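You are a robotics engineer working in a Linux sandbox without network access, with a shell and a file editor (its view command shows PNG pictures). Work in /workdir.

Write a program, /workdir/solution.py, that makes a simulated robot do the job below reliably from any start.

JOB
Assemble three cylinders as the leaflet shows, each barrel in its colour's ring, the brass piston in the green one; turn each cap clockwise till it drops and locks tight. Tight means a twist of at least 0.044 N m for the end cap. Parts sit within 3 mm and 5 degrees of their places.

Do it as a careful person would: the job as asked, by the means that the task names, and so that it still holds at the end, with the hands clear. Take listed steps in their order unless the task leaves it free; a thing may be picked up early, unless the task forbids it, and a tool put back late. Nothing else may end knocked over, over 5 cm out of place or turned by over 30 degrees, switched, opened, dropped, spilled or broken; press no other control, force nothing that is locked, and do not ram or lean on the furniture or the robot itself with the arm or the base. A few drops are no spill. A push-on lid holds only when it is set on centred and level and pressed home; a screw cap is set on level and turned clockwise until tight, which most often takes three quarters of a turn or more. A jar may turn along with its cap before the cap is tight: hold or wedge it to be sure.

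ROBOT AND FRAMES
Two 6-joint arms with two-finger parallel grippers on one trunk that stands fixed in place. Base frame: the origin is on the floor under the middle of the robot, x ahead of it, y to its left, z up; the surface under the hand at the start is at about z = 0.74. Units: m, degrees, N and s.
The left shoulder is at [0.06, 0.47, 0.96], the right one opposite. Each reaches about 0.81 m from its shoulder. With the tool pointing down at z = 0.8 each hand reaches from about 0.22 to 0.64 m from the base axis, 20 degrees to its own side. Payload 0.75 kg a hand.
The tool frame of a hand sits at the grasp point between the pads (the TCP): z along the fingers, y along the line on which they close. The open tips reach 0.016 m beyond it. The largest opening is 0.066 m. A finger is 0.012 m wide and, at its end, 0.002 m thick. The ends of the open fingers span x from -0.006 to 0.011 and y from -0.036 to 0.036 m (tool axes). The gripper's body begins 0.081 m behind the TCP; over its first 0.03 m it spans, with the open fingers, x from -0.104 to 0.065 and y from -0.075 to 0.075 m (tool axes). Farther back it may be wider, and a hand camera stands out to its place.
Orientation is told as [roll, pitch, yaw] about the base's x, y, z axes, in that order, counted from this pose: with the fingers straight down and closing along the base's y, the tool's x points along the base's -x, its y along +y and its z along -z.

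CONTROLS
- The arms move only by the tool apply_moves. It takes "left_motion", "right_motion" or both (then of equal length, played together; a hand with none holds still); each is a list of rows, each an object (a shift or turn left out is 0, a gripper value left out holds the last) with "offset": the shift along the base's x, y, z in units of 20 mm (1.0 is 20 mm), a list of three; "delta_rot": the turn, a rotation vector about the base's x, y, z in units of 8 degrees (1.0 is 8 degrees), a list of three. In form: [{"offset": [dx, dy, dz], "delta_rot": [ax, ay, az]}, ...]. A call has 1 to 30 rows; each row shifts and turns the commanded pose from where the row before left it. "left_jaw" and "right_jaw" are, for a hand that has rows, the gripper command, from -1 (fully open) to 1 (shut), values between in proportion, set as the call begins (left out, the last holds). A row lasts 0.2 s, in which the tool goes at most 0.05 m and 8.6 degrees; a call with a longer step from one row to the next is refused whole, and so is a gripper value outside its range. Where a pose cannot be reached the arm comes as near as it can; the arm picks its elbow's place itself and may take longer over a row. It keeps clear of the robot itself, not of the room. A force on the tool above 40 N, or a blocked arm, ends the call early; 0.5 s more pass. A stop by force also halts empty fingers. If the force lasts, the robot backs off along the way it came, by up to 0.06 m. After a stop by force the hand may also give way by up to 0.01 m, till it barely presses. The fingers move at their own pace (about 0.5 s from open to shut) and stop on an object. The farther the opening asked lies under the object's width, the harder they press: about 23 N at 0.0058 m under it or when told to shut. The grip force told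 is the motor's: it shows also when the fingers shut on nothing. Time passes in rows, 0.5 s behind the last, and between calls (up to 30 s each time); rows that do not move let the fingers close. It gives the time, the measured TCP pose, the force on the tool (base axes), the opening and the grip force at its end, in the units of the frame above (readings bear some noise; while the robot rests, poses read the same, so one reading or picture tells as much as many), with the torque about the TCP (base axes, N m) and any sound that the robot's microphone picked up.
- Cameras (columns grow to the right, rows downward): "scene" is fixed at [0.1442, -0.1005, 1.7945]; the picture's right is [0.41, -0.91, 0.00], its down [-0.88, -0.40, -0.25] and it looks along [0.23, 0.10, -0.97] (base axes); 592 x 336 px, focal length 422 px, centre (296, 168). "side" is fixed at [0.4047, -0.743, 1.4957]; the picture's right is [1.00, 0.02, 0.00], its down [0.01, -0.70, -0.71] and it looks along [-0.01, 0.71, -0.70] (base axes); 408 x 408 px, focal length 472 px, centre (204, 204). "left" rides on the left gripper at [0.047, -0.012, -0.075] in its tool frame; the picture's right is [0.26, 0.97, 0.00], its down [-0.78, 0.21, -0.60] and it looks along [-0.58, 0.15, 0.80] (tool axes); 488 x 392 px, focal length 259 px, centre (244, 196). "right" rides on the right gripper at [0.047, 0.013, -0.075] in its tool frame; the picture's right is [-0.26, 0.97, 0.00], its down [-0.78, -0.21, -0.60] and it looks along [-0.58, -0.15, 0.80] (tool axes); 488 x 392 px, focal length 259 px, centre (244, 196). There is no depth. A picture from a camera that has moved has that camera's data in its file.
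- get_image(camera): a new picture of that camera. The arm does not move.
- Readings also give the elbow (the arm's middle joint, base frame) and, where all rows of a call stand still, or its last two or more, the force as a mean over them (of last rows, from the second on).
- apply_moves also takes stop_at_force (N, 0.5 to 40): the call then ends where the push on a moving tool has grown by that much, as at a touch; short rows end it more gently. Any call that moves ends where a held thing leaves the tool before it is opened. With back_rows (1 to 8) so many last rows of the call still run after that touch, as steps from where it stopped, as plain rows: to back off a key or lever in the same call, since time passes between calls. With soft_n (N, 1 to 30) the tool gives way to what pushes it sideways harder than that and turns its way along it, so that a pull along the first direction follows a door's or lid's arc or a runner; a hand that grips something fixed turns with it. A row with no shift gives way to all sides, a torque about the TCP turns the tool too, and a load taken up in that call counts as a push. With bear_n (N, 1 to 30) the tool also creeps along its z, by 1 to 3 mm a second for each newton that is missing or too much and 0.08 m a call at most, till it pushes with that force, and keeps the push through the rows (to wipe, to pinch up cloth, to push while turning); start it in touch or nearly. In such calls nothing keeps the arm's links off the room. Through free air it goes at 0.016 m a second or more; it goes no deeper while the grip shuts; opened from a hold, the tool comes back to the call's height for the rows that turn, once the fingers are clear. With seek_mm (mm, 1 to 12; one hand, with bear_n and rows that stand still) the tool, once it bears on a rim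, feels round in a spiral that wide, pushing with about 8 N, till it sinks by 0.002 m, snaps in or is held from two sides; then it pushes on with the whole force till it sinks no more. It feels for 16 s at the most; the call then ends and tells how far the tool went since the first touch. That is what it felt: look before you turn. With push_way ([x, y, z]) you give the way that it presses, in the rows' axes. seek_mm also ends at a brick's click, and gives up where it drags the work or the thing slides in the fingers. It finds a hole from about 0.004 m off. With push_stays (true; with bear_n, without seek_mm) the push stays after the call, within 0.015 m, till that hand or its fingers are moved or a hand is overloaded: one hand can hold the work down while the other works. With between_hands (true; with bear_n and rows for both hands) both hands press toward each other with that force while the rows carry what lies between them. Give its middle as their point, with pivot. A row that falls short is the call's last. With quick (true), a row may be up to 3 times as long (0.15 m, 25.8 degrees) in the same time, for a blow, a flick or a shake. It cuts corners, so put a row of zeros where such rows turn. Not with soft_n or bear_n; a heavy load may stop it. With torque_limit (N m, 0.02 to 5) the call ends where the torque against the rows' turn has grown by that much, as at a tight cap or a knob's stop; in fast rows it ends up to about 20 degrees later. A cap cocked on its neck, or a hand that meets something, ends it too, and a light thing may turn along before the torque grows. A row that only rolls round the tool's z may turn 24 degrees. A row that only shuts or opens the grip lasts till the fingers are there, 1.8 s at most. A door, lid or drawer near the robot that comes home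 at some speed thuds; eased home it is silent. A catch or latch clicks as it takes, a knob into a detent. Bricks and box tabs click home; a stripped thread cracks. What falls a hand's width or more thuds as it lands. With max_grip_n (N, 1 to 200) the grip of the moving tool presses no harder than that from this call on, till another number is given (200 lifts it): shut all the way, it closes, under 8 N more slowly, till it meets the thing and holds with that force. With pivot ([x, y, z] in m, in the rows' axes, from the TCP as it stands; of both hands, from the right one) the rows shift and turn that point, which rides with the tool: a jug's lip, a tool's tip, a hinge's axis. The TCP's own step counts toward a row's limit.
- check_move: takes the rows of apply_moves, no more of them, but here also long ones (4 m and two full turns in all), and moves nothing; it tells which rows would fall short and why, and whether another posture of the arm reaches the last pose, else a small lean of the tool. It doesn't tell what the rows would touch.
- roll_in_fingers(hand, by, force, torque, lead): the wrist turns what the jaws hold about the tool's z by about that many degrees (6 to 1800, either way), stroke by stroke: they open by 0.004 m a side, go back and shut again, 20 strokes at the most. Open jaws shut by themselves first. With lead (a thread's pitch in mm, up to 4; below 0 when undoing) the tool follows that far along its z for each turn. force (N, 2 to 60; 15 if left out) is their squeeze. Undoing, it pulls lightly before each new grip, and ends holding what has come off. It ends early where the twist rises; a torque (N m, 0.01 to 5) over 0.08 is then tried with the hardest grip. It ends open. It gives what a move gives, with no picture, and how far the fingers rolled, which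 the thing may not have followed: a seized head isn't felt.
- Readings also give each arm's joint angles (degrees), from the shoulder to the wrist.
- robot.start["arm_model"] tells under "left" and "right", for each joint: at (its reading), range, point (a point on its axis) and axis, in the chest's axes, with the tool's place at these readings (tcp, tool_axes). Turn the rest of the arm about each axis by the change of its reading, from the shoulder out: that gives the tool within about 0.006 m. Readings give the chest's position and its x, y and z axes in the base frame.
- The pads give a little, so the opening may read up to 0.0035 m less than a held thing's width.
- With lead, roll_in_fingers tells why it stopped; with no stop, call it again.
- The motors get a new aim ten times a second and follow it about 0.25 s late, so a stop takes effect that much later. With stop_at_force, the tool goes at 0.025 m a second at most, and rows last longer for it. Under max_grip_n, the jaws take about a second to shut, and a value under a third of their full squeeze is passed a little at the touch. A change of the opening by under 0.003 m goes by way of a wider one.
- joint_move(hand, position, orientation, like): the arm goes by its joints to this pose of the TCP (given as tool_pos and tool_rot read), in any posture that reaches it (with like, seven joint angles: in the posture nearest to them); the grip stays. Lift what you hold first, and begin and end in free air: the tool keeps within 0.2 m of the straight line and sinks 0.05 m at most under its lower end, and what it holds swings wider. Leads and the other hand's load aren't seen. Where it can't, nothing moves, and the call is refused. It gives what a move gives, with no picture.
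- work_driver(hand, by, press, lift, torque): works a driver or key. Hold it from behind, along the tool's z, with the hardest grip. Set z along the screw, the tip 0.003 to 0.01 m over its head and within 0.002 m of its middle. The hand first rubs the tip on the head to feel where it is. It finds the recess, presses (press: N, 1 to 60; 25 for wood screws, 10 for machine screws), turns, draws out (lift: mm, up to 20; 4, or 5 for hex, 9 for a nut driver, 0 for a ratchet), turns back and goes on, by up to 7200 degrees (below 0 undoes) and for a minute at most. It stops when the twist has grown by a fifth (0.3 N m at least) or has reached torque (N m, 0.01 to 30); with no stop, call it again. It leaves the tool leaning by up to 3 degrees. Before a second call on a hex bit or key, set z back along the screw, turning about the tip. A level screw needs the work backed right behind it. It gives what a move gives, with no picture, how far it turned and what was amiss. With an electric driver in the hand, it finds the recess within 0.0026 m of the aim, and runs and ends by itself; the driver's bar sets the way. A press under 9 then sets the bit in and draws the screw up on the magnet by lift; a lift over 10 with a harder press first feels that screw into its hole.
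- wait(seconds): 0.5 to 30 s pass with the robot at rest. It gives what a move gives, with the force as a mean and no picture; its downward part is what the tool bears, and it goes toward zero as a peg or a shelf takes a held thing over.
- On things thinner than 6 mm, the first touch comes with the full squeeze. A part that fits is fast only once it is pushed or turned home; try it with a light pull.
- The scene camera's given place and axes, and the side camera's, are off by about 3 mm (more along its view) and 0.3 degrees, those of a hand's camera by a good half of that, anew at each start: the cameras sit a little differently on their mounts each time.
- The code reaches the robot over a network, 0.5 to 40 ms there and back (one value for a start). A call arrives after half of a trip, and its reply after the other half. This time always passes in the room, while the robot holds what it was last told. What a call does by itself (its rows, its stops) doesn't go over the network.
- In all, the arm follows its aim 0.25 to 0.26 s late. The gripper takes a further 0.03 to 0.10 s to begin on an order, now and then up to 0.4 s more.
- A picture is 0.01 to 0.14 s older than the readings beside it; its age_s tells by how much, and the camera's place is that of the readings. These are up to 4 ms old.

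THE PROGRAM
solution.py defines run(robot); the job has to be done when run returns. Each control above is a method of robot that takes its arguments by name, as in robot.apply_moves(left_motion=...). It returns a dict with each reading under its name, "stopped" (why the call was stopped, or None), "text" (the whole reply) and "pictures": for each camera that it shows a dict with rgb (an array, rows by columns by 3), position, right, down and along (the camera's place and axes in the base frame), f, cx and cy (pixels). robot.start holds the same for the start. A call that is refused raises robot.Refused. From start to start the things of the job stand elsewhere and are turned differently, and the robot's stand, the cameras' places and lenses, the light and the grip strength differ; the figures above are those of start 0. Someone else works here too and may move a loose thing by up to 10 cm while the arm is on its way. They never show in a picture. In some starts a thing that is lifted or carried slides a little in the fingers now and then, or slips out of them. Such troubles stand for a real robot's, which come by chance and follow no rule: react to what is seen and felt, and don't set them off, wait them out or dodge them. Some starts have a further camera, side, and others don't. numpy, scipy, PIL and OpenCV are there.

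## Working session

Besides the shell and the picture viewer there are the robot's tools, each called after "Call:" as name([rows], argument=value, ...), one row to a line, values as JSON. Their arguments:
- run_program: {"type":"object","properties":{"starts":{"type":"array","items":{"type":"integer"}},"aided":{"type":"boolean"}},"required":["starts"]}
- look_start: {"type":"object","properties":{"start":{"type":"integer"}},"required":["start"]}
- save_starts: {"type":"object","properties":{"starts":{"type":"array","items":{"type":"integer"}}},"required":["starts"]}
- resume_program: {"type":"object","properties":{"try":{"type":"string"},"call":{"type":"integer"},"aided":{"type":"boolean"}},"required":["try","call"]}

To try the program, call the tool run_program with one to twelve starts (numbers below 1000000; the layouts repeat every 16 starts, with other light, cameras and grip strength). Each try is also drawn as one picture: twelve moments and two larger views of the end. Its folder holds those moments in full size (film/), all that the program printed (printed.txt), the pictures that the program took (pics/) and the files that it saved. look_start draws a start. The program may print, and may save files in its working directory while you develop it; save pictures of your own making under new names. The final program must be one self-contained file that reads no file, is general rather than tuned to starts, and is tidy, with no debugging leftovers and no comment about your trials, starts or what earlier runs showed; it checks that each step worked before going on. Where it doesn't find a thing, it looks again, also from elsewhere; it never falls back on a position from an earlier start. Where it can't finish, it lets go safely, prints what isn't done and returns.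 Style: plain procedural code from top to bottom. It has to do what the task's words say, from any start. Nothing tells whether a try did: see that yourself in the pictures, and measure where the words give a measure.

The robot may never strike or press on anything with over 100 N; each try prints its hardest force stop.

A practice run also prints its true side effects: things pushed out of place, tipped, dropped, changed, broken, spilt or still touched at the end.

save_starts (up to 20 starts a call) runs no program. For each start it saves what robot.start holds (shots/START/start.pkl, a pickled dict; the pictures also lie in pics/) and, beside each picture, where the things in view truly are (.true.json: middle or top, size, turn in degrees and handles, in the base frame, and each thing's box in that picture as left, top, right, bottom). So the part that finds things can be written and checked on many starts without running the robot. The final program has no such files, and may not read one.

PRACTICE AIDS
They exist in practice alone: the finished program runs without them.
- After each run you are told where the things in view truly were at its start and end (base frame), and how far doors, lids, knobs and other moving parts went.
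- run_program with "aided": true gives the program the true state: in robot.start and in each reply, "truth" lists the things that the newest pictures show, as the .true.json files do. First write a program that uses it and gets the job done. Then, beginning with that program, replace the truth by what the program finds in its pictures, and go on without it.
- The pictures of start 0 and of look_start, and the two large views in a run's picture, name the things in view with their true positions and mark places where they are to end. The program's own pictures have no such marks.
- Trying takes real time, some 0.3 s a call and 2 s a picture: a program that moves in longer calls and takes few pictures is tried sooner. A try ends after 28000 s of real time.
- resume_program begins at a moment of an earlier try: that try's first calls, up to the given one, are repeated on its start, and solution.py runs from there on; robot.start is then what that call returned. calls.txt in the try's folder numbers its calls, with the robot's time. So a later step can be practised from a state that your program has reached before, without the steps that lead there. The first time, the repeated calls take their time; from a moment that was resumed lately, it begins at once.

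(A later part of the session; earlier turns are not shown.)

View /workdir/dev/m7.png

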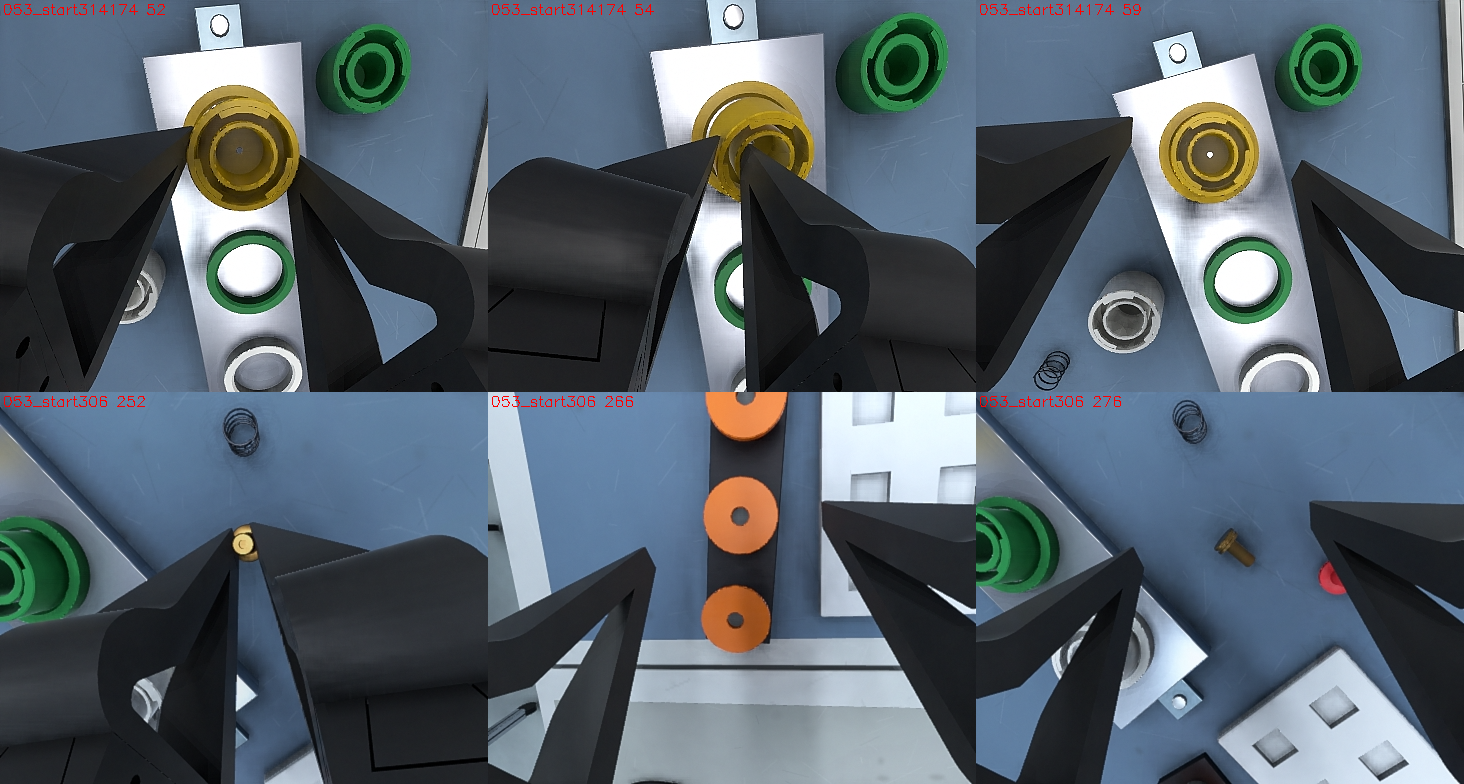

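```bash
cd /workdir && cat lib/c_see.py lib/d_find.py
```

```text
# ---------------------------------------------------------------- shapes

def circle(radius, z, y=0.0, count=None):
    """Points of a level circle, each followed by its tangent."""
    angle = np.linspace(0, 2 * np.pi, count or int(np.clip(radius * 4, 12, 64)), endpoint=False)
    c, s = np.cos(angle), np.sin(angle)
    return np.column_stack([radius * c * MM, (y + radius * s) * MM, np.full_like(c, z * MM), -s, c, 0 * c])


def segment(start, end, count):
    way = np.subtract(end, start)
    points = start + (np.arange(count)[:, None] + 0.5) / count * way
    return np.hstack([points * MM, np.tile(way / length(way), (count, 1))])


def make_shape(edges, tubes=(), walls=()):
    """A shape from millimetres: its edges, the solid tubes (y, outer, inner, bottom, top) that hide
    what lies behind them, and the round walls (radius, bottom, top) whose outlines show."""
    return {"edges": np.vstack(edges), "tubes": np.reshape(tubes, (-1, 5)) * MM, "walls": list(walls)}


def barrel_shape(bore):
    rims = [(20, 0), (20, 25), (12.55, 23.4), (bore, 23.4)]
    return make_shape([circle(*rim) for rim in rims],
                      [(0, 20, 17.7, 0, 25), (0, 12.55, bore, 0, 23.4), (0, 20, -1, 0, 3)], [(20, 0, 25)])


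def piston_shape(disc):
    rims = [(disc, 0), (disc, 4.2), (3.75, 22), (1.5, 22)]
    return make_shape([circle(radius, z, count=int(8 * radius)) for radius, z in rims],
                      [(0, disc, -1, 0, 4.2), (0, 3.75, -1, 0, 22)], [(disc, 0, 4.2), (3.75, 4.2, 22)])


def jig_shape():
    edges, tubes = [], []
    for y in (-81, 0, 81):
        edges += [circle(27.2, 7.8, y), circle(27.2, 0, y), circle(20.7, 6.45, y), circle(20.7, 0, y)]
        tubes += [(y, 27.2, 22.05, -1, 7.8), (y, 27.2, 20.7, -1, 6.45)]
    for side in (-1, 1):
        edges += [segment((40 * side, -126, 0), (40 * side, 126, 0), 50),
                  segment((-40, 126 * side, 0), (40, 126 * side, 0), 16)]
    return make_shape(edges, tubes)


SHAPES = {
    "jig": jig_shape(),
    "yellow barrel": barrel_shape(10.5), "green barrel": barrel_shape(8.5), "white barrel": barrel_shape(10.5),
    "red piston": piston_shape(10), "brass piston": piston_shape(8),
    "spring": make_shape([circle(7.5, 0), circle(7.5, 16)], [(0, 7.7, 6.3, 0, 16)], [(7.5, 0, 16)]),
    "cap": make_shape([circle(20.27, 5), circle(20.27, 8), circle(5, 8)], [(0, 20.27, 5, 5, 8)]),
}
COIL = np.array([(7 * np.cos(9 * np.pi * t), 7 * np.sin(9 * np.pi * t), 0.8 + 14.4 * t)
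                 for t in np.linspace(0, 1, 91)]) * MM
PLATE, STAND = 14 * MM, 20 * MM
RING_PITCH = 81 * MM
RINGS = {"yellow": 1, "green": 0, "white": -1}
# Radius and height of each kind of part.
SIZES = {kind: (shape["tubes"][:, 1].max(), shape["tubes"][:, 4].max()) for kind, shape in SHAPES.items()}
# Half the depth, half the width and the height of the leaflet, which stands like a tent.
LEAFLET = np.array([96.5, 210, 265]) * MM
# One finger in the tool frame, in millimetres, with y counted outward from its pad.
FINGER_EDGES = [((0, 0, 16.6), (5, 0, 16.1), 10), ((-1.3, 0.1, 14.8), (-21, 5.64, -40), 40),
                ((9.9, 4.15, 12), (16.2, 18.8, -20), 30)]
FINGER_CORNERS = np.array([(9.5, 0, 16.3), (-1.2, 0, 16.6), (9.5, 2.6, 16.3), (-1.2, 2.6, 16.6), (-21, 5.6, -40),
                           (18.8, 6, -37), (19.5, 26.6, -37), (-21, 27, -40), (-28, 6, -60), (-28, 30, -60)])
KNUCKLE_CORNERS = np.array([(18.8, 6, -36), (19.5, 27, -36), (27, 5.5, -45), (27, 27, -44), (-28, 6, -60),
                            (-28, 30, -60), (27, 5.5, -62), (27, 30, -62)])
# The fingers' red, green and blue in a picture without a colour cast.
FINGER_COLOUR = np.array([30, 31.5, 33.3])


def ring_pose(jig, ring):
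    return jig @ frame((0, RINGS[ring] * RING_PITCH, 0))


def on_finger(points, side, opening):
    return (np.asarray(points) + (0, opening / 2 / MM, 0)) * (1, side, 1)


def outline(shape, eye):
    """The edges of a shape and the outlines of its walls, seen from a place in its own frame."""
    pieces = [shape["edges"]]
    for radius, bottom, top in shape["walls"]:
        if length(eye[:2]) > 1.5 * radius * MM:
            for side in (-1, 1):
                angle = np.arctan2(eye[1], eye[0]) + side * np.arccos(radius * MM / length(eye[:2]))
                x, y = radius * np.cos(angle), radius * np.sin(angle)
                count = int((top - bottom) * length(eye[:2]) / length(eye) / 1.5) + 1
                pieces.append(segment((x, y, bottom), (x, y, top), count))
    return np.vstack(pieces)


def hidden(points, eye, tubes):
    """Which points lie behind one of the tubes, seen from the eye."""
    skin = 0.12 * MM
    ray = eye - points
    rise = np.where(abs(ray[:, 2]) < 1e-9, 1e-9, ray[:, 2])
    a = (ray[:, :2] ** 2).sum(1) + 1e-15
    behind = np.zeros(len(points), bool)
    for y, outer, inner, bottom, top in tubes:
        start = points[:, :2] - (0, y)
        b, c = (start * ray[:, :2]).sum(1), (start ** 2).sum(1)
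        enter, leave = np.sort(np.clip((np.array([[bottom + skin], [top - skin]]) - points[:, 2]) / rise, 0, 1), 0)
        nearest, first, last = (a * t * t + 2 * b * t + c for t in (np.clip(-b / a, enter, leave), enter, leave))
        behind |= (leave > enter) & (nearest < (outer - skin) ** 2) & (np.sqrt(np.maximum(first, last)) > inner + skin)
    return behind


# ---------------------------------------------------------------- pictures

def camera_pose(picture):
    axes = np.column_stack([picture["right"], picture["down"], picture["along"]])
    return frame(picture["position"], Rotation.from_matrix(axes).as_matrix())


def make_view(picture, camera):
    image = cv2.GaussianBlur(picture["rgb"].astype(np.float32), (0, 0), 0.6)
    clear = np.zeros(image.shape[:2], np.float32)
    clear[4:-4, 4:-4] = 1
    return {"image": image, "clear": clear, "camera": camera, "f": picture["f"],
            "middle": np.array([picture["cx"], picture["cy"]]) - 0.5}


def project(view, points):
    local = carry(invert(view["camera"]), points)
    return local[..., :2] / np.maximum(local[..., 2:], 2 * MM) * view["f"] + view["middle"]


def sample(image, pixels):
    """The image's values at pixel places of any array shape; zero outside it."""
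    flat = pixels.reshape(-1, 2).astype(np.float32)
    padded = np.vstack([flat, np.zeros((1024 - len(flat) % 1024, 2), np.float32)]).reshape(-1, 1024, 2)
    values = cv2.remap(image, padded, None, cv2.INTER_LINEAR).reshape((-1,) + image.shape[2:])
    return values[:len(flat)].reshape(pixels.shape[:-1] + image.shape[2:])


def balance_colours(view):
    """Takes out the colour cast that shows on the grey fingers."""
    grey = np.median(view["image"][4:-4:3, 4:-4:3][view["clear"][4:-4:3, 4:-4:3] == 0], 0)
    gain = (FINGER_COLOUR / (grey + 1)) ** 0.7
    view["image"] *= np.float32(gain / gain[1])


def hand_view(arm):
    """A new picture from the hand, with the fingers masked out and the colours balanced."""
    picture = arm["robot"].get_image(camera=arm["hand"])["pictures"][arm["hand"]]
    tool = true_pose(arm)
    view = dict(make_view(picture, tool @ arm["mount"]), tool=tool, arm=arm, q=arm["q"], held=arm["held"])
    view.update(call=len(_LOG), opening=arm["opening"])  #D
    for side, corners in itertools.product((-1, 1), (FINGER_CORNERS, KNUCKLE_CORNERS)):
        pixels = project(view, carry(tool, on_finger(corners, side, arm["opening"]) * MM))
        hull = cv2.convexHull(np.round(pixels).astype(np.int32))
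        cv2.fillConvexPoly(view["clear"], hull, 0)
        cv2.polylines(view["clear"], [hull], True, 0, 7)
    balance_colours(view)
    return view


def visible_edges(view, shape, pose, blockers=()):
    """The outline points that a view should show: in the base frame, in pixels, and their normals."""
    eye = view["camera"][:3, 3]
    edges = outline(shape, carry(invert(pose), eye))
    points = carry(pose, edges[:, :3])
    pixels = project(view, points)
    along = project(view, carry(pose, edges[:, :3] + 0.1 * MM * edges[:, 3:])) - pixels
    normals = along[:, ::-1] * (1, -1) / (length(along)[:, None] + 1e-12)
    shown = sample(view["clear"], pixels) > 0.99
    for other, place in [(shape, pose), *blockers]:
        shown &= ~hidden(carry(invert(place), points), carry(invert(place), eye), other["tubes"])
    return points[shown], pixels[shown], normals[shown]


def edge_map(view):
    """Strength of the picture's edges, from 0 to 1, times the cosine and sine of their doubled angle."""
    if view.get("edges") is None:
        dx, dy = (cv2.Sobel(view["image"], cv2.CV_32F, *order, scale=1 / 8) for order in ((1, 0), (0, 1)))
        doubled = np.dstack([(dx * dx - dy * dy).sum(2), 2 * (dx * dy).sum(2)])
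        strength = np.sqrt(length(doubled))[..., None] + 1e-6
        view["edges"] = (doubled / (strength * (strength + 6))).astype(np.float32)
    return view["edges"]


def edge_match(view, pixels, normals):
    """How well the picture's edges agree with these, from -1 to 1 at each pixel."""
    doubled = np.stack([normals[..., 0] ** 2 - normals[..., 1] ** 2, 2 * normals[..., 0] * normals[..., 1]], -1)
    return (sample(edge_map(view), pixels) * doubled).sum(-1) * sample(view["clear"], pixels)


def level_shifts(reach, pitch):
    """A grid of level shifts; the reach is one number, or one for x and one for y."""
    counts = (np.broadcast_to(reach, 2) / pitch).astype(int)
    return grid(*[np.arange(-count, count + 1) * pitch for count in counts], [0])


def sweep(view, shape, pose, reach, blockers=()):
    """The pose, shifted on the level by up to reach, at which the shape's outline matches best."""
    points, _, normals = visible_edges(view, shape, pose, blockers)
    shifts = level_shifts(reach, 1.5 * length(pose[:3, 3] - view["camera"][:3, 3]) / view["f"])
    score = edge_match(view, project(view, points + shifts[:, None]), normals).sum(1)
    return frame(shifts[np.argmax(score - length(shifts))]) @ pose


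def edges_near(view, pixels, normals, reach):
    """For each pixel, the distance along its normal to the likeliest edge within reach, or nan."""
    steps = np.arange(-reach - 1, reach + 1.01, 0.5)
    probes = pixels[:, None] + steps[:, None] * normals[:, None]
    aside = (normals[:, ::-1] * (1, -1))[:, None]
    profile = sum(sample(view["image"], probes + k * aside) for k in (-1, 0, 1)) / 3
    slope = length(profile[:, 2:] - profile[:, :-2])
    before, here, after = slope[:, :-2], slope[:, 1:-1], slope[:, 2:]
    peak = (here > before) & (here >= after) & (here > 4) & (sample(view["clear"], probes[:, 2:-2]) > 0.5)
    offsets = steps[2:-2] + 0.25 * (before - after) / np.minimum(before - 2 * here + after, -1e-6)
    merit = peak * here * np.exp(-0.5 * (steps[2:-2] / (0.6 * reach)) ** 2)
    return np.where(peak.any(1), offsets[np.arange(len(pixels)), merit.argmax(1)], np.nan)


def pixel_slopes(view, points, normals, pivot):
    """Movement of each point along its normal in the picture, for a shift and a turn about the pivot."""
    local = carry(invert(view["camera"]), points)
    depth = local[:, 2:]
    way = np.hstack([normals, -(normals * local[:, :2]).sum(1, keepdims=True) / depth]) * view["f"] / depth
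    way = way @ view["camera"][:3, :3].T
    return np.hstack([way, np.cross(points - pivot, way)])


def fit_shape(view, shape, pose, spread, blockers=(), reaches=(4, 3, 2, 2)):
    """Fits a pose to the picture's edges; spread tells how far it may shift (mm) and turn (degrees).

    Gives the pose, the share of the outline that was found, and the information matrix of the fit.
    """
    prior = np.diag(1 / (np.array(spread) * np.repeat([MM, DEG], 3)) ** 2)
    total, share, information = np.zeros(6), 0.0, np.zeros((6, 6))
    for reach in reaches:
        current = nudged(pose, total)
        points, pixels, normals = visible_edges(view, shape, current, blockers)
        if len(points) < 12:
            return pose, 0.0, np.zeros((6, 6))
        offsets = edges_near(view, pixels, normals, reach)
        found = np.isfinite(offsets)
        slopes = pixel_slopes(view, points[found], normals[found], current[:3, 3])
        target = offsets[found] + slopes @ total
        for scale in np.linspace(reach / 2, reach / 5, 6):
            weight = 1 / (1 + ((target - slopes @ total) / scale) ** 2)
            information = slopes.T @ (slopes * weight[:, None])
            total = np.linalg.solve(information + prior, slopes.T @ (weight * target))
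        share = np.sum(abs(target - slopes @ total) < 0.7) / len(points)
    return nudged(pose, total), share, information


def darkness(view, size):
    """How much darker each pixel is than its surroundings, for things thinner than size pixels."""
    if size not in view:
        bright = view["image"] @ np.float32([0.15, 0.35, 0.5])
        disc = cv2.getStructuringElement(cv2.MORPH_ELLIPSE, (size, size))
        around = cv2.morphologyEx(bright, cv2.MORPH_CLOSE, disc)
        view[size] = (around - bright) / (around + 12) * view["clear"]
    return view[size]


def coil_match(view, pose):
    """Correlation between the dark lines in the picture and a spring drawn at this pose."""
    middle = carry(pose, (0, 0, 8 * MM))
    scale = view["f"] * MM / max(carry(invert(view["camera"]), middle)[2], 0.05)
    half = int(14 * scale) + 2
    corner = np.round(project(view, middle)).astype(int) - half
    window = np.s_[corner[1]:corner[1] + 2 * half, corner[0]:corner[0] + 2 * half]
    clear = view["clear"][window] > 0
    if corner.min() < 0 or clear.shape != (2 * half, 2 * half) or clear.mean() < 0.4:
        return 0.0
    drawn = np.zeros((6 * half, 6 * half), np.uint8)
    wire = np.round(((project(view, carry(pose, COIL)) - corner) * 3 + 1) * 16).astype(np.int32)
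    cv2.polylines(drawn, [wire], False, 255, max(1, round(3 * scale - 1)), cv2.LINE_AA, 4)
    drawn = cv2.resize(drawn, clear.shape, interpolation=cv2.INTER_AREA).astype(np.float32)
    a, b = cv2.GaussianBlur(drawn, (0, 0), 0.9)[clear], darkness(view, 4 * int(1.5 * scale) + 5)[window][clear]
    return float(np.mean((a - a.mean()) * b) / ((a.std() + 1) * np.hypot(b.std(), 0.02)))


def fit_spring(view, pose, spread, reach):
    """Fits a spring's pose within reach of a guess; gives the pose and how well it matches."""
    scale = view["f"] * MM / length(pose[:3, 3] - view["camera"][:3, 3])
    shifts = level_shifts(reach, 1.2 * MM / scale)
    guesses = []
    for angle in np.arange(0, 360, 45) * DEG:
        turned = pose @ frame(axes=rot_z(angle))
        dark = sample(darkness(view, 4 * int(1.5 * scale) + 5), project(view, carry(turned, COIL) + shifts[:, None]))
        guesses.append(frame(shifts[np.sqrt(dark).mean(1).argmax()]) @ turned)
    guess = max(guesses, key=lambda p: coil_match(view, p)) @ frame((0, 0, 8 * MM))
    spread = np.r_[np.array(spread) * np.repeat([MM, DEG], 3), 10]

    def placed(x):
        return nudged(guess, x[:6]) @ frame((0, 0, -8 * MM), rot_z(x[6]))

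    def merit(x):
        return coil_match(view, placed(x)) - 0.004 * np.sum((x / spread) ** 2)

    ray = guess[:3, 3] - view["camera"][:3, 3]
    moves = np.vstack([np.diag(np.minimum(spread, [0.6 * MM] * 3 + [4 * DEG] * 3 + [25 * DEG])),
                       np.r_[2 * MM * ray / length(ray), np.zeros(4)]])
    best = np.zeros(7)
    for size in (1, 1, 1, 1, 0.5, 0.5, 0.5, 0.25, 0.25):
        for move in moves * size:
            best = max((best, best + move, best - move), key=merit)
    return placed(best), coil_match(view, placed(best))


def locate(view, kind, pose, reach, spread, blockers=()):
    """A part's pose near a guess, and how sure the match is, from 0 to 1."""
    if kind == "spring":
        return fit_spring(view, pose, spread, reach)
    if "piston" in kind:
        shade = np.log(view["image"].sum(2) + 24) / 2
        view = dict(view, image=100 * np.dstack([tint(view).real, tint(view).imag, shade]), edges=None)
    return fit_shape(view, SHAPES[kind], sweep(view, SHAPES[kind], pose, reach, blockers), spread, blockers)[:2]


# ---------------------------------------------------------------- calibration

def calibrate_camera(arm):
    """Finds how the camera sits on its mount from the edges of the open fingers."""
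    edges = [segment(on_finger(start, side, arm["opening"]), on_finger(end, side, arm["opening"]), count)
             for side in (-1, 1) for start, end, count in FINGER_EDGES]
    picture = arm["robot"].get_image(camera=arm["hand"])["pictures"][arm["hand"]]
    view = make_view(picture, arm["mount"])
    points, _, normals = visible_edges(view, make_shape(edges), frame())
    shifts = grid(*[np.arange(-5, 5.1, 0.5) * MM] * 3)
    score = edge_match(view, project(view, points[::3] + shifts[:, None]), normals[::3]).sum(1)
    fingers, share, _ = fit_shape(view, make_shape(edges), frame(shifts[score.argmax()]), (2, 2, 2, 0.02, 0.02, 0.02))
    if share > 0.6:
        arm.update({"mount": invert(fingers) @ arm["mount"], "camera known": True})


def learn_errors(arm, view, jig, seen, information):
    """Refits the arm's errors to all its sightings of the jig; the newest count most."""
    tool = jig @ invert(seen) @ view["tool"]
    to_jig = np.eye(6)
    to_jig[:3, 3:] = np.cross(jig[:3, 3] - tool[:3, 3], np.eye(3))
    scatter = np.linalg.inv(to_jig.T @ information @ to_jig + np.eye(6))
    arm["sightings"].append((view["q"], tool, scatter + np.diag(np.repeat([0.7 * MM, 0.25 * DEG], 3) ** 2)))
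    for _ in range(2):
        normal, pull = np.diag(ERROR_SPREAD ** -2.0), -arm["errors"] / ERROR_SPREAD ** 2
        for q, pose, spread in arm["sightings"][-40:]:
            joints = jacobian(q + joint_error(arm, q))
            slopes = np.hstack([joints, -joints * jacobian(q)[2], np.eye(6)[:, :3]])
            weighted = slopes.T @ np.linalg.inv(spread)
            normal += weighted @ slopes
            pull += weighted @ step_between(true_pose(arm, q), pose)
        arm["errors"] = arm["errors"] + np.linalg.solve(normal, pull)


# ---------------------------------------------------------------- finding things

CELL = 2 * MM
FIELD = np.stack(np.meshgrid(np.arange(0.14, 0.86, CELL), np.arange(-0.56, 0.56, CELL), [TABLE], indexing="ij"),
                 -1)[:, :, 0]
# Hue in degrees, narrowness, and the saturation at which a colour counts fully.
COLOURS = {"red": (-7, 2, 0.5), "cap": (51, 3, 0.4), "brass": (65, 1.2, 0.15), "yellow": (83, 2.5, 0.3),
           "green": (154, 1.5, 0.3), "mat": (-139, 1, 0.3)}


def tint(view):
    """Each pixel's colour regardless of its brightness, as a complex number."""
    if "tint" not in view:
        r, g, b = np.log(view["image"] + 8).transpose(2, 0, 1)
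        view["tint"] = r - g + 1j * (g - b)
    return view["tint"]


def colour_map(view, colour):
    """How much each pixel looks like the colour, from 0 to 1."""
    if colour not in view:
        if colour == "white":
            value = np.minimum((0.22 - abs(tint(view))) / 0.08, (view["image"][..., 1] - 100) / 40)
        else:
            hue, narrowness, full = COLOURS[colour]
            turned = tint(view) * np.complex64(np.exp(-1j * hue * DEG))
            value = (turned.real - narrowness * abs(turned.imag)) / full
        view[colour] = np.clip(value, 0, 1) * view["clear"]
    return view[colour]


def zone_kernel(*zones):
    """A filter for maps of the field that adds up the means of round zones (weight, inner, outer radius)."""
    half = int(max(zone[2] for zone in zones) / CELL) + 1
    radius = np.hypot(*np.mgrid[-half:half + 1, -half:half + 1]) * CELL
    masks = [(weight, (radius >= inner) & (radius < outer)) for weight, inner, outer in zones]
    return sum(weight * mask / mask.sum() for weight, mask in masks)


def find_jig(view):
    """The jig's pose, from a green and a yellow ring one pitch apart, or None."""
    pixels = project(view, FIELD + (0, 0, PLATE + 7 * MM))
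    kernel = zone_kernel((1, 20 * MM, 28 * MM), (-1, 0, 15 * MM), (-1, 32 * MM, 36 * MM))
    green, yellow = (cv2.filter2D(np.sqrt(sample(colour_map(view, colour), pixels)), -1, kernel).ravel()
                     for colour in ("green", "yellow"))
    places = FIELD.reshape(-1, 3) + (0, 0, PLATE)
    middle = places[green.argmax()]
    yellow *= abs(length(places - middle) - RING_PITCH) < 8 * MM
    if green.max() < 0.25 or yellow.max() < 0.3:
        return None
    return frame(middle, rot_z(bearing(places[yellow.argmax()] - middle) - np.pi / 2))


def find_leaflet(views, jig):
    """The leaflet's pose, as that of the white sheet that stands out best against the mat."""
    depth, width, height = LEAFLET
    slope = np.array([[depth, 0, height] / np.hypot(depth, height), [0, 1, 0]])
    best = np.array([jig[0, 3] + 0.3, jig[1, 3], 0])
    for pitch, count in ((16 * MM, 12), (6 * MM, 4), (3 * MM, 3)):
        border = [np.vstack([grid([inset], np.linspace(-0.95, 0.95, 16) * width),
                             grid(np.linspace(0.02, 0.15, 8), [inset - width, width - inset])]) @ slope - (depth, 0, 0)
                  for inset in (pitch + 2 * MM, -pitch - 2 * MM)]
        steps = np.arange(-count, count + 1) * pitch
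        places = grid(best[0] + steps, best[1] + steps, [TABLE])
        turns = best[2] + steps / width * 0.7
        score = np.zeros((len(turns), len(places)))
        for view, (i, turn) in itertools.product(views, enumerate(turns)):
            contrast = colour_map(view, "white") - colour_map(view, "mat")
            inside, outside = (sample(contrast, project(view, points @ rot_z(turn).T + places[:, None])).sum(1)
                               for points in border)
            score[i] += inside - outside
        i, j = np.unravel_index(score.argmax(), score.shape)
        best = np.r_[places[j, :2], turns[i]]
    return frame((*best[:2], TABLE), rot_z(best[2]))


def cover(view, mask, points, border=1):
    """Blanks in a mask of the picture all that lies among these points."""
    hull = cv2.convexHull(np.round(np.clip(project(view, points), -20000, 20000)).astype(np.int32))
    cv2.fillConvexPoly(mask, hull, 0)
    cv2.polylines(mask, [hull], True, 0, border)


def likeness(view, kind):
    """How much each pixel looks like a part of this kind, from 0 to 1."""
    size = 4 * int(2 * view["f"] * MM / (view["camera"][2, 3] - TABLE)) + 7
    if kind == "spring":
        others = sum(colour_map(view, colour) for colour in ("red", "cap", "brass", "green", "white"))
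        lit = cv2.morphologyEx(view["image"][..., 2], cv2.MORPH_CLOSE, np.ones((size, size))) > 65
        plain = np.clip(1 - cv2.blur(others, (size, size)), 0.3, 1)
        return np.clip(4 * darkness(view, size) - 0.15, 0, 1) * lit * plain
    if kind == "white barrel":
        white = cv2.morphologyEx(colour_map(view, "white"), cv2.MORPH_CLOSE, np.ones((size, size)))
        return white * np.clip(8 * darkness(view, size), 0, 1.5)
    return colour_map(view, kind.split()[0])


def ground(world, kind, place):
    """The height at which a part would stand here. Till all the stand's places are known, any cap is on one."""
    if np.all(abs(carry(invert(world["jig"]), place)[:2]) < (0.04, 0.126)):
        return TABLE + PLATE
    on_stand = any(length(pose[:2, 3] - place[:2]) < 25 * MM for pose in world["stand"])
    return TABLE + STAND * (on_stand or (kind == "cap" and len(world["stand"]) < len(RINGS)))


def is_ringed(view, pose):
    """Whether a thin dark line runs all round the place of a spring, with nothing coloured inside."""
    middle = carry(pose, (0, 0, 8 * MM))
    scale = view["f"] * MM / max(carry(invert(view["camera"]), middle)[2], 0.05)
    pixels = project(view, middle) + scale * np.arange(4, 12, 0.5)[:, None, None] * circle(1, 0, count=36)[:, :2] / MM
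    shown = sample(view["clear"], pixels).min(0) > 0.99
    dark = sample(darkness(view, 4 * int(scale / 2) + 5), pixels).max(0)
    coloured = sum(sample(colour_map(view, colour), pixels[:6]).mean() for colour in ("red", "brass", "cap"))
    return shown.mean() > 0.4 and np.percentile(dark[shown], 10) > 0.045 and coloured < 0.15


def looks_right(view, kind, pose):
    """Whether a part's top has its colour."""
    if kind == "spring":
        return is_ringed(view, pose)
    radius, height = np.array(SIZES[kind]) / MM
    face = circle(radius - 2, 4.2) if "piston" in kind else circle(18.8, height)
    pixels = project(view, carry(pose, face[:, :3]))
    return sample(colour_map(view, kind.split()[0]), pixels).sum() > 0.45 * sample(view["clear"], pixels).sum()


def spot_parts(world, view, kind):
    """The loose parts of one kind that a view seems to show."""
    radius, height = SIZES[kind]
    marks = likeness(view, kind).astype(np.float32)
    cover(view, marks, carry(world["leaflet"], LEAFLET * [(x, y, 1 - abs(x)) for x in (-1, 0, 1) for y in (-1, 1)]))
    for part in world["fitted"]:
        cover(view, marks, carry(part["pose"], SHAPES[part["kind"]]["edges"][:, :3]), 3)
    for ring in RINGS if radius < 15 * MM else ():
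        cover(view, marks, carry(ring_pose(world["jig"], ring), circle(28, 4)[:, :3]), 3)
    middle = FIELD + (0, 0, STAND / 2 * (kind == "cap") + height * (0.3 if "piston" in kind else 0.6))
    kernel = zone_kernel((1, 0, radius), (-1.5, radius + 7 * MM, radius + 13 * MM))
    response = cv2.filter2D(sample(marks, project(view, middle)), -1, kernel)
    eye = view["camera"][:3, 3]
    response *= (length(FIELD - world["jig"][:3, 3]) < 0.46) & (length(FIELD - eye) < 1.6 * (eye[2] - TABLE))
    peaks = (response > 0.2) & (response == cv2.dilate(response, np.ones((15, 15))))
    parts = []
    for place in middle[peaks][np.argsort(-response[peaks])][:12]:
        guess = frame((*place[:2], ground(world, kind, place)))
        pose, score = locate(view, kind, guess, 0.75 * radius, (4, 4, depth_spread(kind), 0.5, 0.5, 0.1))
        if looks_right(view, kind, pose):
            parts.append({"kind": kind, "pose": pose, "score": score, "range": length(place - eye)})
            parts[-1]["resp"] = response[tuple(np.round((place[:2] - FIELD[0, 0, :2]) / CELL).astype(int))]  #D
    return parts
```

```bash
cd /workdir && cat lib/e_plan.py lib/f_survey.py
```

```text
# ---------------------------------------------------------------- planning

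YAWS = np.arange(0, 360, 10) * DEG
TILTS = np.array([-40, -34, -27, -20, -10, 0, 10, 20, 30, 36, 42, 47, 52, 57]) * DEG
SIGHT = np.array([-0.44, 0, 0.9])
HOPELESS = 60.0
BODY = np.vstack([grid([-104, -62], np.linspace(-75, 75, 5), [-95, -140]),
                  grid([-20, 22, 65], np.linspace(-75, 75, 5), [-81]), grid([38, 60], [-24, 0, 24], [-68]),
                  grid([-40, 40], [-40, 40], [-160, -230])]) * MM
FINGER = np.vstack([tip + np.linspace(0, 1, 9)[:, None] ** 1.6 * np.subtract(root, tip) for tip, root in [
    ((-1.2, 0, 16.6), (-21, 5.6, -40)), ((-1.2, 2.6, 16.6), (-21, 27, -40)), ((4, 2.6, 16.5), (0, 27, -40)),
    ((10, 2.6, 16.4), (20, 27, -40)), ((10, 0, 16.4), (20, 6, -40))]])
# An obstacle is an upright box with rounded corners: x, y, yaw, half length, half width, radius, top.
ROBOT_STAND = (-0.33, 0, 0, 0.5, 1, 0, TABLE + 0.09)
# The robot keeps these points of its hand this far from its stand.
KNUCKLES, KEEP_OFF = np.array([(0, 30, -45), (0, -30, -45)]) * MM, 43 * MM


def box(pose, half_length, half_width, radius, height):
    return (*pose[:2, 3], bearing(pose[:, 0]), half_length, half_width, radius, pose[2, 3] + height)


def obstacles(world, but=None):
    """All that stands on the table, but for the parts at one place."""
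    boxes = [ROBOT_STAND]
    if world["jig"] is not None:
        boxes += [box(world["jig"], 0.04, 0.126, 0, 0)]
        boxes += [box(ring_pose(world["jig"], ring), 0, 0, 27.2 * MM, 7.8 * MM) for ring in RINGS]
    if world["leaflet"] is not None:
        boxes += [box(world["leaflet"], LEAFLET[0] * (1 - level), LEAFLET[1], 0, LEAFLET[2] * (level + 0.1))
                  for level in np.arange(0, 1, 0.1)]
    boxes += [box(pose, 0, 0, 30 * MM, 0) for pose in world["stand"]]
    for part in world["loose"] + world["fitted"]:
        if but is None or length(part["pose"][:2, 3] - but[:2]) > 6 * MM:
            size = SIZES[part["kind"]]
            boxes += [box(part["pose"], 0, 0, size[0], size[1])]
    return np.array(boxes)


def gap(points, boxes):
    """The least distance between the points and the boxes; below zero if a point is inside one."""
    x, y, yaw, half_length, half_width, radius, top = boxes.T
    dx, dy = points[:, :1] - x, points[:, 1:2] - y
    a = abs(dx * np.cos(yaw) + dy * np.sin(yaw)) - half_length
    b = abs(dy * np.cos(yaw) - dx * np.sin(yaw)) - half_width
    beside = np.hypot(np.maximum(a, 0), np.maximum(b, 0)) + np.minimum(np.maximum(a, b), 0) - radius
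    return np.maximum(beside, points[:, 2:] - top).min()


def finger_gap(pose, opening, boxes):
    return gap(carry(pose, np.vstack([on_finger(FINGER, side, opening) for side in (-1, 1)]) * MM), boxes)


def body_gap(pose, boxes):
    points = carry(pose, BODY)
    return min(gap(points, boxes), points[:, 2].min() - TABLE - 8 * MM)


def stand_gap(arm, q):
    return gap(carry(forward(arm["hand"], q), KNUCKLES), np.array([ROBOT_STAND])) - KEEP_OFF


def hand_pose(place, yaw, tilt, back=0.0):
    """The pose that pinches at the place, or stands back from it along the camera's line of sight.

    The fingers close on the level; with a tilt below zero the camera is on the upper side.
    """
    axes = rot_z(yaw) @ rot_y(np.pi - tilt)
    return frame(place - axes @ (PINCH + back * SIGHT), axes)


def strain(arm, pose, opening, boxes):
    """How awkward a pose is: a stretched arm, a straight wrist, joints near their ends, little room."""
    q = joints_for(arm, pose)
    spare = np.minimum(q - JOINT_LOW, JOINT_HIGH - q) / DEG
    if spare.min() < 0:
        return HOPELESS
    lacks = np.r_[(np.array([10, 9.5, 31, 30, 23, 12]) - spare) / (5, 3, 12, 20, 9, 6),
                  (7 - finger_gap(pose, opening, boxes) / MM) / 2, (20 - body_gap(pose, boxes) / MM) / 4,
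                  (12 - stand_gap(arm, q) / MM) / 4,
                  [4 - length(q - failed) / (10 * DEG) for failed in arm["shunned"]]]
    return min(np.sum(np.maximum(lacks, 0) ** 2) + 0.2 * q[3] ** 2, HOPELESS)


def detour(arm, pose):
    return 0.15 * abs(inverse(arm["hand"], pose) - arm["q"]).max() + 0.3 * arm["parked"]


def route(arm, goal, boxes):
    """Joints that lead up, across and down to the goal, as low as is clear of the obstacles."""
    start = true_pose(arm, arm["aim"])
    margin = 0.015 if arm["held"] is None else 0.03
    best_room, best_path = -1.0, None
    for height, inward in sorted(grid([0.07, 0.09, 0.12, 0.17, 0.32], [0, 0.06, 0.12]), key=sum):
        ends = [raised(pose, max(TABLE + height - pose[2, 3], 0)) for pose in (start, goal)]
        first, last = (within_range([joints_for(arm, low), joints_for(arm, high)])[1]
                       for low, high in zip((start, goal), ends))
        poses = []
        for t in np.linspace(0, 1, len(poses_between(arm["hand"], first, last)) + 2):
            pose = true_pose(arm, first + t * (last - first))
            pose[:3, 3] -= inward * np.sin(np.pi * t) * outward(arm, pose[:3, 3])[:, 0]
            pose[2, 3] = (1 - t) * ends[0][2, 3] + t * ends[1][2, 3]
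            poses.append(pose)
        path = np.unwrap([joints_for(arm, pose) for pose in poses], axis=0)
        room = min(min(finger_gap(pose, arm["opening"], boxes) - margin, body_gap(pose, boxes) - 0.02)
                   for pose in poses[1:-1])
        room -= max(np.max(JOINT_LOW - path), np.max(path - JOINT_HIGH), 3 * DEG) - 3 * DEG
        if room > best_room:
            best_room, best_path = room, path
        if room >= 0:
            break
    return best_path


def travel(world, arm, goal, opening=None):
    """Takes the hand to a pose in free air, with the other arm out of the way."""
    for other in world["arms"]:
        if other is not arm:
            park(world, other)
    arm["parked"] = False
    follow_route(world, arm, goal, opening)


def follow_route(world, arm, goal, opening=None):
    across = route(arm, goal, obstacles(world))
    up = line(arm, true_pose(arm, arm["aim"]), true_pose(arm, across[0]), 0.02)
    down = line(arm, true_pose(arm, across[-1]), goal, 0.015)
    drive(arm, [*up, *across, *down], **({} if opening is None else jaw_order(arm, opening)))


def park(world, arm):
    if not arm["parked"]:
        follow_route(world, arm, hand_pose(np.array([0.36, 0.44 * SIDES[arm["hand"]], TABLE + 0.29]), 0, 0))
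        arm["parked"] = True


def viewpoint(world, arms, place, back, yaws=YAWS[::2], tilts=TILTS, best_tilt=-27 * DEG):
    """The arm and the pose that suit best for a look at the place."""
    boxes = obstacles(world)
    options = []
    for arm, yaw, tilt in itertools.product(arms, yaws, tilts):
        pose = hand_pose(place, yaw, tilt, back)
        cost = strain(arm, pose, FULL_OPENING, boxes) + detour(arm, pose) + 3 * abs(tilt - best_tilt)
        options.append((cost, arm, pose))
    cost, arm, pose = min(options, key=lambda option: option[0])
    return (arm, pose) if cost < HOPELESS / 3 else (None, None)


# ---------------------------------------------------------------- looking round

# Places on the left arm's side that are looked at from high up; the right arm's are their mirror images.
OVERVIEW = [(0.42, 0), (0.31, 0.26), (0.6, 0.29)]
# Looks at the jig from unlike postures: shift along it, distance, yaw from the shoulder's bearing, tilt.
PROBES = [(0.04, 0.13, -140, -35), (0.06, 0.06, 155, -25), (0.04, 0.07, 50, 25), (0.06, 0.1, -10, 10)]


def blockers_in(world, view):
    """The fitted parts and the part in the hand, as shapes and poses."""
    parts = [(SHAPES[part["kind"]], part["pose"]) for part in world["fitted"] if part["kind"] != "spring"]
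    if view["held"] is not None:
        parts.append((SHAPES[view["held"]["kind"]], view["tool"] @ view["held"]["pose"]))
    return parts


def reckon_camera(view):
    """Places a hand view anew, by what is now known of its arm's errors."""
    view["tool"] = true_pose(view["arm"], view["q"])
    view["camera"] = view["tool"] @ view["arm"]["mount"]


def is_believable(world, jig):
    """Whether the jig is seen no farther from its place than an arm's errors can explain."""
    shift, turn = length(step_between(world["jig"], jig).reshape(2, 3))
    return shift < 0.09 and turn < 20 * DEG


def sight_jig(world, view):
    """Gives the jig's pose as a hand view shows it, or None, and learns the arm's errors from it.

    While those are known only roughly, the jig is sought more widely and must match better.
    """
    reckon_camera(view)
    arm, blockers, shape = view["arm"], blockers_in(world, view), SHAPES["jig"]
    rough = len(arm["sightings"]) < 5
    guesses = [world["jig"]] if arm["sightings"] else []
    found = find_jig(view) if rough else None
    if found is not None and is_believable(world, found):
        guesses.append(found)
    guesses = [sweep(view, shape, guess, 8 * MM if rough else 4 * MM, blockers) for guess in guesses
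               if len(visible_edges(view, shape, guess, blockers)[0]) >= (300 if rough else 120)]
    if not guesses:
        return None
    spread, reaches = ((20, 20, 20, 5, 5, 5), (6, 4, 3, 2, 2)) if rough else ((4, 4, 4, 1.5, 1.5, 1.5), (3, 3, 2, 2))
    seen, share, information = max((fit_shape(view, shape, guess, spread, blockers, reaches) for guess in guesses),
                                   key=lambda fit: fit[1])
    dbg("    jig", arm["hand"], share, step_between(world["jig"], seen) / np.repeat([MM, DEG], 3))  #D
    if share < (0.68 if rough else 0.55):
        return None
    learn_errors(arm, view, world["jig"], seen, information)
    seen = invert(view["tool"]) @ seen
    reckon_camera(view)
    return view["tool"] @ seen


def look(world, arm):
    view = hand_view(arm)
    view["jig"] = sight_jig(world, view)
    return view


def look_at(world, arms, place, back, **choice):
    """Goes to look at a place with one of these arms; gives the view, or None if the place is out of reach."""
    arm, pose = viewpoint(world, arms, np.array(place), back, **choice)
    if arm is None:
        return None
    travel(world, arm, pose, FULL_OPENING)
    if not arm["camera known"]:
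        calibrate_camera(arm)
    return hand_view(arm) if world["jig"] is None else look(world, arm)


def scene_view(world):
    """A new picture from the fixed camera. Until the jig is found, it is looked for in that."""
    picture = world["robot"].get_image(camera="scene")["pictures"]["scene"]
    view = make_view(picture, camera_pose(picture))
    view["call"] = len(_LOG)  #D
    guess = find_jig(view) if world["jig"] is None else None
    if guess is not None:
        world["jig"] = fit_shape(view, SHAPES["jig"], guess, (5, 5, 0.1, 0.01, 0.01, 3), reaches=(3, 2, 2))[0]
    return view


def doubt(world, part):
    """How much surer a find must be, where such a part has been gone for in vain."""
    return 0.12 * sum(kind == part["kind"] and length(place - part["pose"][:2, 3]) < 12 * MM
                      for kind, place in world["misses"])


def note_parts(world, view):
    """Adds what a view shows to the list of loose parts; of two that overlap, the surer one stays."""
    for kind in sorted({kind for kind, _ in steps_left(world)}):
        for part in spot_parts(world, view, kind):
            rivals = [other for other in world["loose"] if length(other["pose"][:2, 3] - part["pose"][:2, 3])
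                      < max(SIZES[kind][0] + SIZES[other["kind"]][0] - 4 * MM, 18 * MM * (other["kind"] == kind))]
            needed = [other["score"] + (part["range"] - other["range"]) * (other["kind"] == kind) for other in rivals]
            if part["score"] > max([(0.48 if kind == "spring" else 0.6) + doubt(world, part), *needed]):
                forget(world, *rivals)
                world["loose"].append(part)


def forget(world, *parts):
    for group in ("loose", "fitted"):
        world[group] = [other for other in world[group] if not any(other is part for part in parts)]


def survey(world):
    """Finds the jig, the leaflet, the mat and the parts, and learns the errors of both arms."""
    for arm in world["arms"]:
        hold_here(arm)
        park(world, arm)
    scene, views = scene_view(world), []
    for arm, (x, y) in itertools.product(world["arms"], OVERVIEW):
        views.append(look_at(world, [arm], (x, y * SIDES[arm["hand"]], TABLE), 0.29))
        if world["jig"] is None:
            scene_view(world)
    views = [view for view in views if view]
    if world["jig"] is None:
        guesses = [guess for guess in map(find_jig, views) if guess is not None]
        if not guesses:
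            raise RuntimeError("the jig is nowhere to be seen")
        world["jig"] = nudged(guesses[0], np.median([step_between(guesses[0], guess) for guess in guesses], 0))
    for view in views:
        sight_jig(world, view)
    world["leaflet"] = find_leaflet([scene, *views], world["jig"])
    for arm, (shift, back, yaw, tilt) in itertools.product(world["arms"][::-1], PROBES):
        side = SIDES[arm["hand"]]
        place = world["jig"][:3, 3] + (0, shift * side, 0)
        yaws = bearing(place - SHOULDER[arm["hand"]]) + side * (yaw + np.arange(-20, 21, 10)) * DEG
        views.append(look_at(world, [arm], place, back, yaws=yaws, best_tilt=tilt * DEG))
    for view in filter(None, views):
        reckon_camera(view)
        note("survey", view=slim(view))  #D
        note_parts(world, view)
        world["mat"] += sample(colour_map(view, "mat") - 0.65 * view["clear"], project(view, FIELD))
    world["stand"] = [part["pose"] for part in world["loose"] if part["kind"] == "cap"]
    note("mat", mat=world["mat"], jig=world["jig"], leaflet=world["leaflet"])  #D
    show_parts(world)  #D


def loose_parts(world, kind):
    return [part for part in world["loose"] if part["kind"] == kind]


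def look_round(world, kind, place):
    """Notes the parts that show round a place, and looks closer where a part of this kind merely seems to be."""
    view = look_at(world, world["arms"], place, 0.2)
    if view is None:
        return
    note("search", view=slim(view), at=np.array(place))  #D
    note_parts(world, view)
    hints = [part for part in spot_parts(world, view, kind) if part["score"] > 0.3 + doubt(world, part)]
    for hint in sorted(hints, key=lambda part: -part["score"])[:2]:
        if not loose_parts(world, kind):
            view = look_at(world, world["arms"], hint["pose"][:3, 3], 0.06)
            if view and examine(view, hint, 10 * MM) and looks_right(view, kind, hint["pose"]):
                world["loose"].append(hint)


def search(world, kind):
    """Looks for a part: first round the place where one was lost, then all over the table."""
    jig = world["jig"][:3, 3]
    places = list(grid([jig[0] - 0.14, jig[0] + 0.16], jig[1] + np.linspace(-0.36, 0.36, 5), [TABLE]))
    places.sort(key=lambda place: length(place - world["lost at"]))
    for place in [(*world["lost at"][:2], TABLE), *places]:
        look_round(world, kind, place + 0.06 * (world["vain searches"] > 0) * rot_z(2.4 * world["vain searches"])[:, 0])
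        if loose_parts(world, kind):
            return
    world["misses"].clear()
    world["vain searches"] += 1
    raise RuntimeError(f"no {kind} is to be seen")


def depth_spread(kind):
    """How far a fit may move a part along the line of sight; the distance of a small part hardly shows."""
    return 1.0 if SIZES[kind][0] > 15 * MM else 0.05


def examine(view, part, reach):
    """Refits a loose part's pose to a close view, and tells whether its shape is there.

    One side of the part may be propped up on the white edge of the jig or the tray.
    """
    kind = part["kind"]
    pose, score = locate(view, kind, part["pose"], reach, (5, 5, depth_spread(kind), 0.5, 0.5, 0.01))
    beside = project(view, pose[:3, 3] + circle(SIZES[kind][0] / MM + 3, 0)[:, :3])
    if score < 0.75 and (kind == "spring" or sample(colour_map(view, "white"), beside).mean() > 0.05):
        propped = frame((0, 0, SIZES[kind][0] * (np.sin(18 * DEG) - np.sin(lean(pose)))), rot_y(18 * DEG))
        guesses = [pose] + [frame(pose[:3, 3], rot_z(yaw)) @ propped @ frame(axes=rot_z(bearing(pose[:, 0]) - yaw))
                            for yaw in YAWS[::6]]
        leaning, better = max((locate(view, kind, guess, 4 * MM, (5, 5, depth_spread(kind), 10, 10, 0.01))
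                               for guess in guesses), key=lambda fit: fit[1])
        if better > score + 0.1:
            pose, score = leaning, better
    dbg("  examine", kind, score, step_between(part["pose"], pose)[:3] / MM, "lean", lean(pose) / DEG, tru(pose, kind))  #D
    note("examine", view=slim(view), fits=[(kind, pose)])  #D
    if score > 0.38:
        part.update(pose=pose, score=score, range=0.0)
    return score > 0.38


def turned_to_gap(view, barrel):
    """A barrel's pose with its x axis through one of the three dark gaps between its ledges."""
    points = circle(16.5, 25, count=72)[:, :3]
    pixels = project(view, carry(barrel, points))
    shown = sample(view["clear"], pixels) > 0.99
    angle, light = bearing(points.T)[shown], np.log(sample(view["image"], pixels).sum(1) + 20)[shown]
    waves = np.column_stack([wave(k * angle) for k in (3, 1, 0) for wave in (np.cos, np.sin)])
    third = np.linalg.lstsq(waves, light, rcond=None)[0][:2]
    return barrel @ frame(axes=rot_z(bearing(-third) / 3))


def turned_to_lug(view, cap):
    """A cap's pose with its x axis through one of the three lugs that show under its rim from the side."""
    points = circle(16.5, 0.3, count=120)[:, :3]
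    eye = carry(invert(cap), view["camera"][:3, 3])
    pixels = project(view, carry(cap, points))
    angle = bearing(points.T)
    shown = (np.cos(angle - bearing(eye)) > 0.3) & (sample(view["clear"], pixels) > 0.99)
    shown &= ~hidden(points, eye, np.array([(0, 20.6, -1, 5, 8)]) * MM)
    orange = sample(view["image"], pixels)[shown] @ (1, 0, -1)
    turns = np.arange(0, 120, 2) * DEG
    lugs = np.cos(3 * (angle[shown] - turns[:, None])) > np.cos(33 * DEG)
    return cap @ frame(axes=rot_z(turns[np.argmax(lugs @ (orange - np.percentile(orange, 70)))]))
```

```bash
cd /workdir/dev && cat t67.py; ls | tr '\n' ' '; cat e; cat sm.py
```

```text
import sys,json,cv2,glob,numpy as np
sys.path.insert(0,'/workdir'); import importlib.util
sp=importlib.util.spec_from_file_location('S','/workdir/solution_045.py'); S=importlib.util.module_from_spec(sp); sp.loader.exec_module(S)
MM=.001; tiles=[]
for a in sys.argv[1:]:
    run,n,ring,x,y=a.split(',')
    f=glob.glob(f'/workdir/runs/{run}/pics/{n}_*.json')[0]; c=json.load(open(f)); c['rgb']=cv2.imread(f[:-4]+'png')[...,::-1]
    v=S.make_view(c,S.camera_pose(c))
    best=max((S.locate(v,ring+' barrel',S.frame((float(x),float(y),.754+dz)),25*MM,(8,8,8,3,3,.01)) for dz in np.arange(-.012,.03,.003)),key=lambda t:t[1])
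    b=best[0]
    p,s=S.fit_spring(v,b@S.frame((0,0,7*MM)),(2,2,.05,.3,.3,.01),3.5*MM)
    off=(S.invert(b)@p)[:2,3]/MM
    print(run,ring,'barrel',round(best[1],2),'spring',round(s,2),off.round(1),round(float(np.hypot(*off)),1))
    m=S.project(v,S.carry(b,(0,0,20*MM))); k=5
    t=cv2.resize(cv2.getRectSubPix(c['rgb'][...,::-1].copy(),(61,61),tuple(map(float,m))),None,fx=k,fy=k,interpolation=cv2.INTER_CUBIC)
    t=(255*(t/255)**.6).astype(np.uint8)
    for pose,r,z,col in ((b,10.5,23.4,(255,0,0)),(p,7,15,(0,255,0))):
        for q in (S.project(v,S.carry(pose,S.circle(r,z,count=24)[:,:3]))-m+30.5)*k: cv2.circle(t,tuple(map(int,q)),1,col,-1)
    tiles.append(t)
cv2.imwrite('/workdir/dev/m5.png',np.hstack(tiles))
L.py base0.py bias.py bore.pkl d.sh devwrap.py e ed.py fitjig.py ins.png ins.py ins2.png jigviews.pkl jt.py layouts.pkl layouts.py lint.py lw.py m.py m1.png m2.png m3.png m4.png m5.png m6.png m7.png mont.py pic.py pk.py plot.py rect.py seq.py show.py sm.py spr.pkl spr2.pkl strip.py t1.py t10.py t11.py t12.py t13.py t14.py t15.py t16.py t17.py t18.py t19.py t2.py t20.py t21.py t22.py t23.py t24.py t25.py t26.py t27.py t28.py t29.py t3.py t30.py t31.py t32.py t33.py t34.py t35.py t36.py t37.py t38.py t39.py t4.py t40.py t41.py t41b.py t42.py t43.py t44.py t45.py t46.py t47.py t48.py t5.py t50.py t51.py t52.py t53.py t54.py t55.py t56.py t57.py t58.py t59.py t6.py t60.py t61.py t62.py t63.pkl t63.py t64.py t65.py t66.py t67.py t68.py t69.py t7.py t70.py t71.py t72.py t73.py t74.py t75.py t8.py t9.py tr.py tt.py vis0.py vs.py #!/bin/bash
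cd /workdir/dev; python3 -c "
import sys; sys.path.insert(0,'.')
from ed import *
exec(sys.stdin.read())"
from L import *
import re
# compact summary of runs: sm.py 029
for d in sorted(glob.glob('/workdir/runs/%s*'%sys.argv[1]),key=lambda d:int(d.split('start')[1])):
    out=[]
    for l in open(d+'/dbg.txt'):
        c=l.split(']')[0][1:]; w=l.split()
        if ' STEP ' in l: out.append('| %s %s%s'%(c,w[-2][0].upper(),w[-1][0]))
        elif ' plan ' in l: out.append(re.search('left|right',l).group()[0])
        elif 'set down' in l: out.append('relay')
        elif '  lower' in l: z=float(re.findall(r'\[([^\]]*)\]',l)[1].split()[2]); out.append('+' if z<=0 else '-%.0f'%z)
        elif 'TROUBLE' in l: out.append('!!%s{%s}'%(c,re.sub(r'stopped in row \d+ ','',l.split('TROUBLE ')[1].strip())[:48]))
        elif 'LOCKED' in l:
            m=re.findall(r',(\d+) y(-?\d+) t(\d+)',l); out.append('L(%s,%d)'%(m[0][0],(int(m[0][1])-int(m[1][1]))%120) if len(m)==2 else 'L')
        elif 'Traceback' in l: out.append('CRASH')
        elif 'unsettled' in l: out.append('u')
        elif 'NOTE' in l: out.append('<%s>'%l.split('NOTE ')[1].strip())
    print(d.split('/')[-1],' '.join(out))
```

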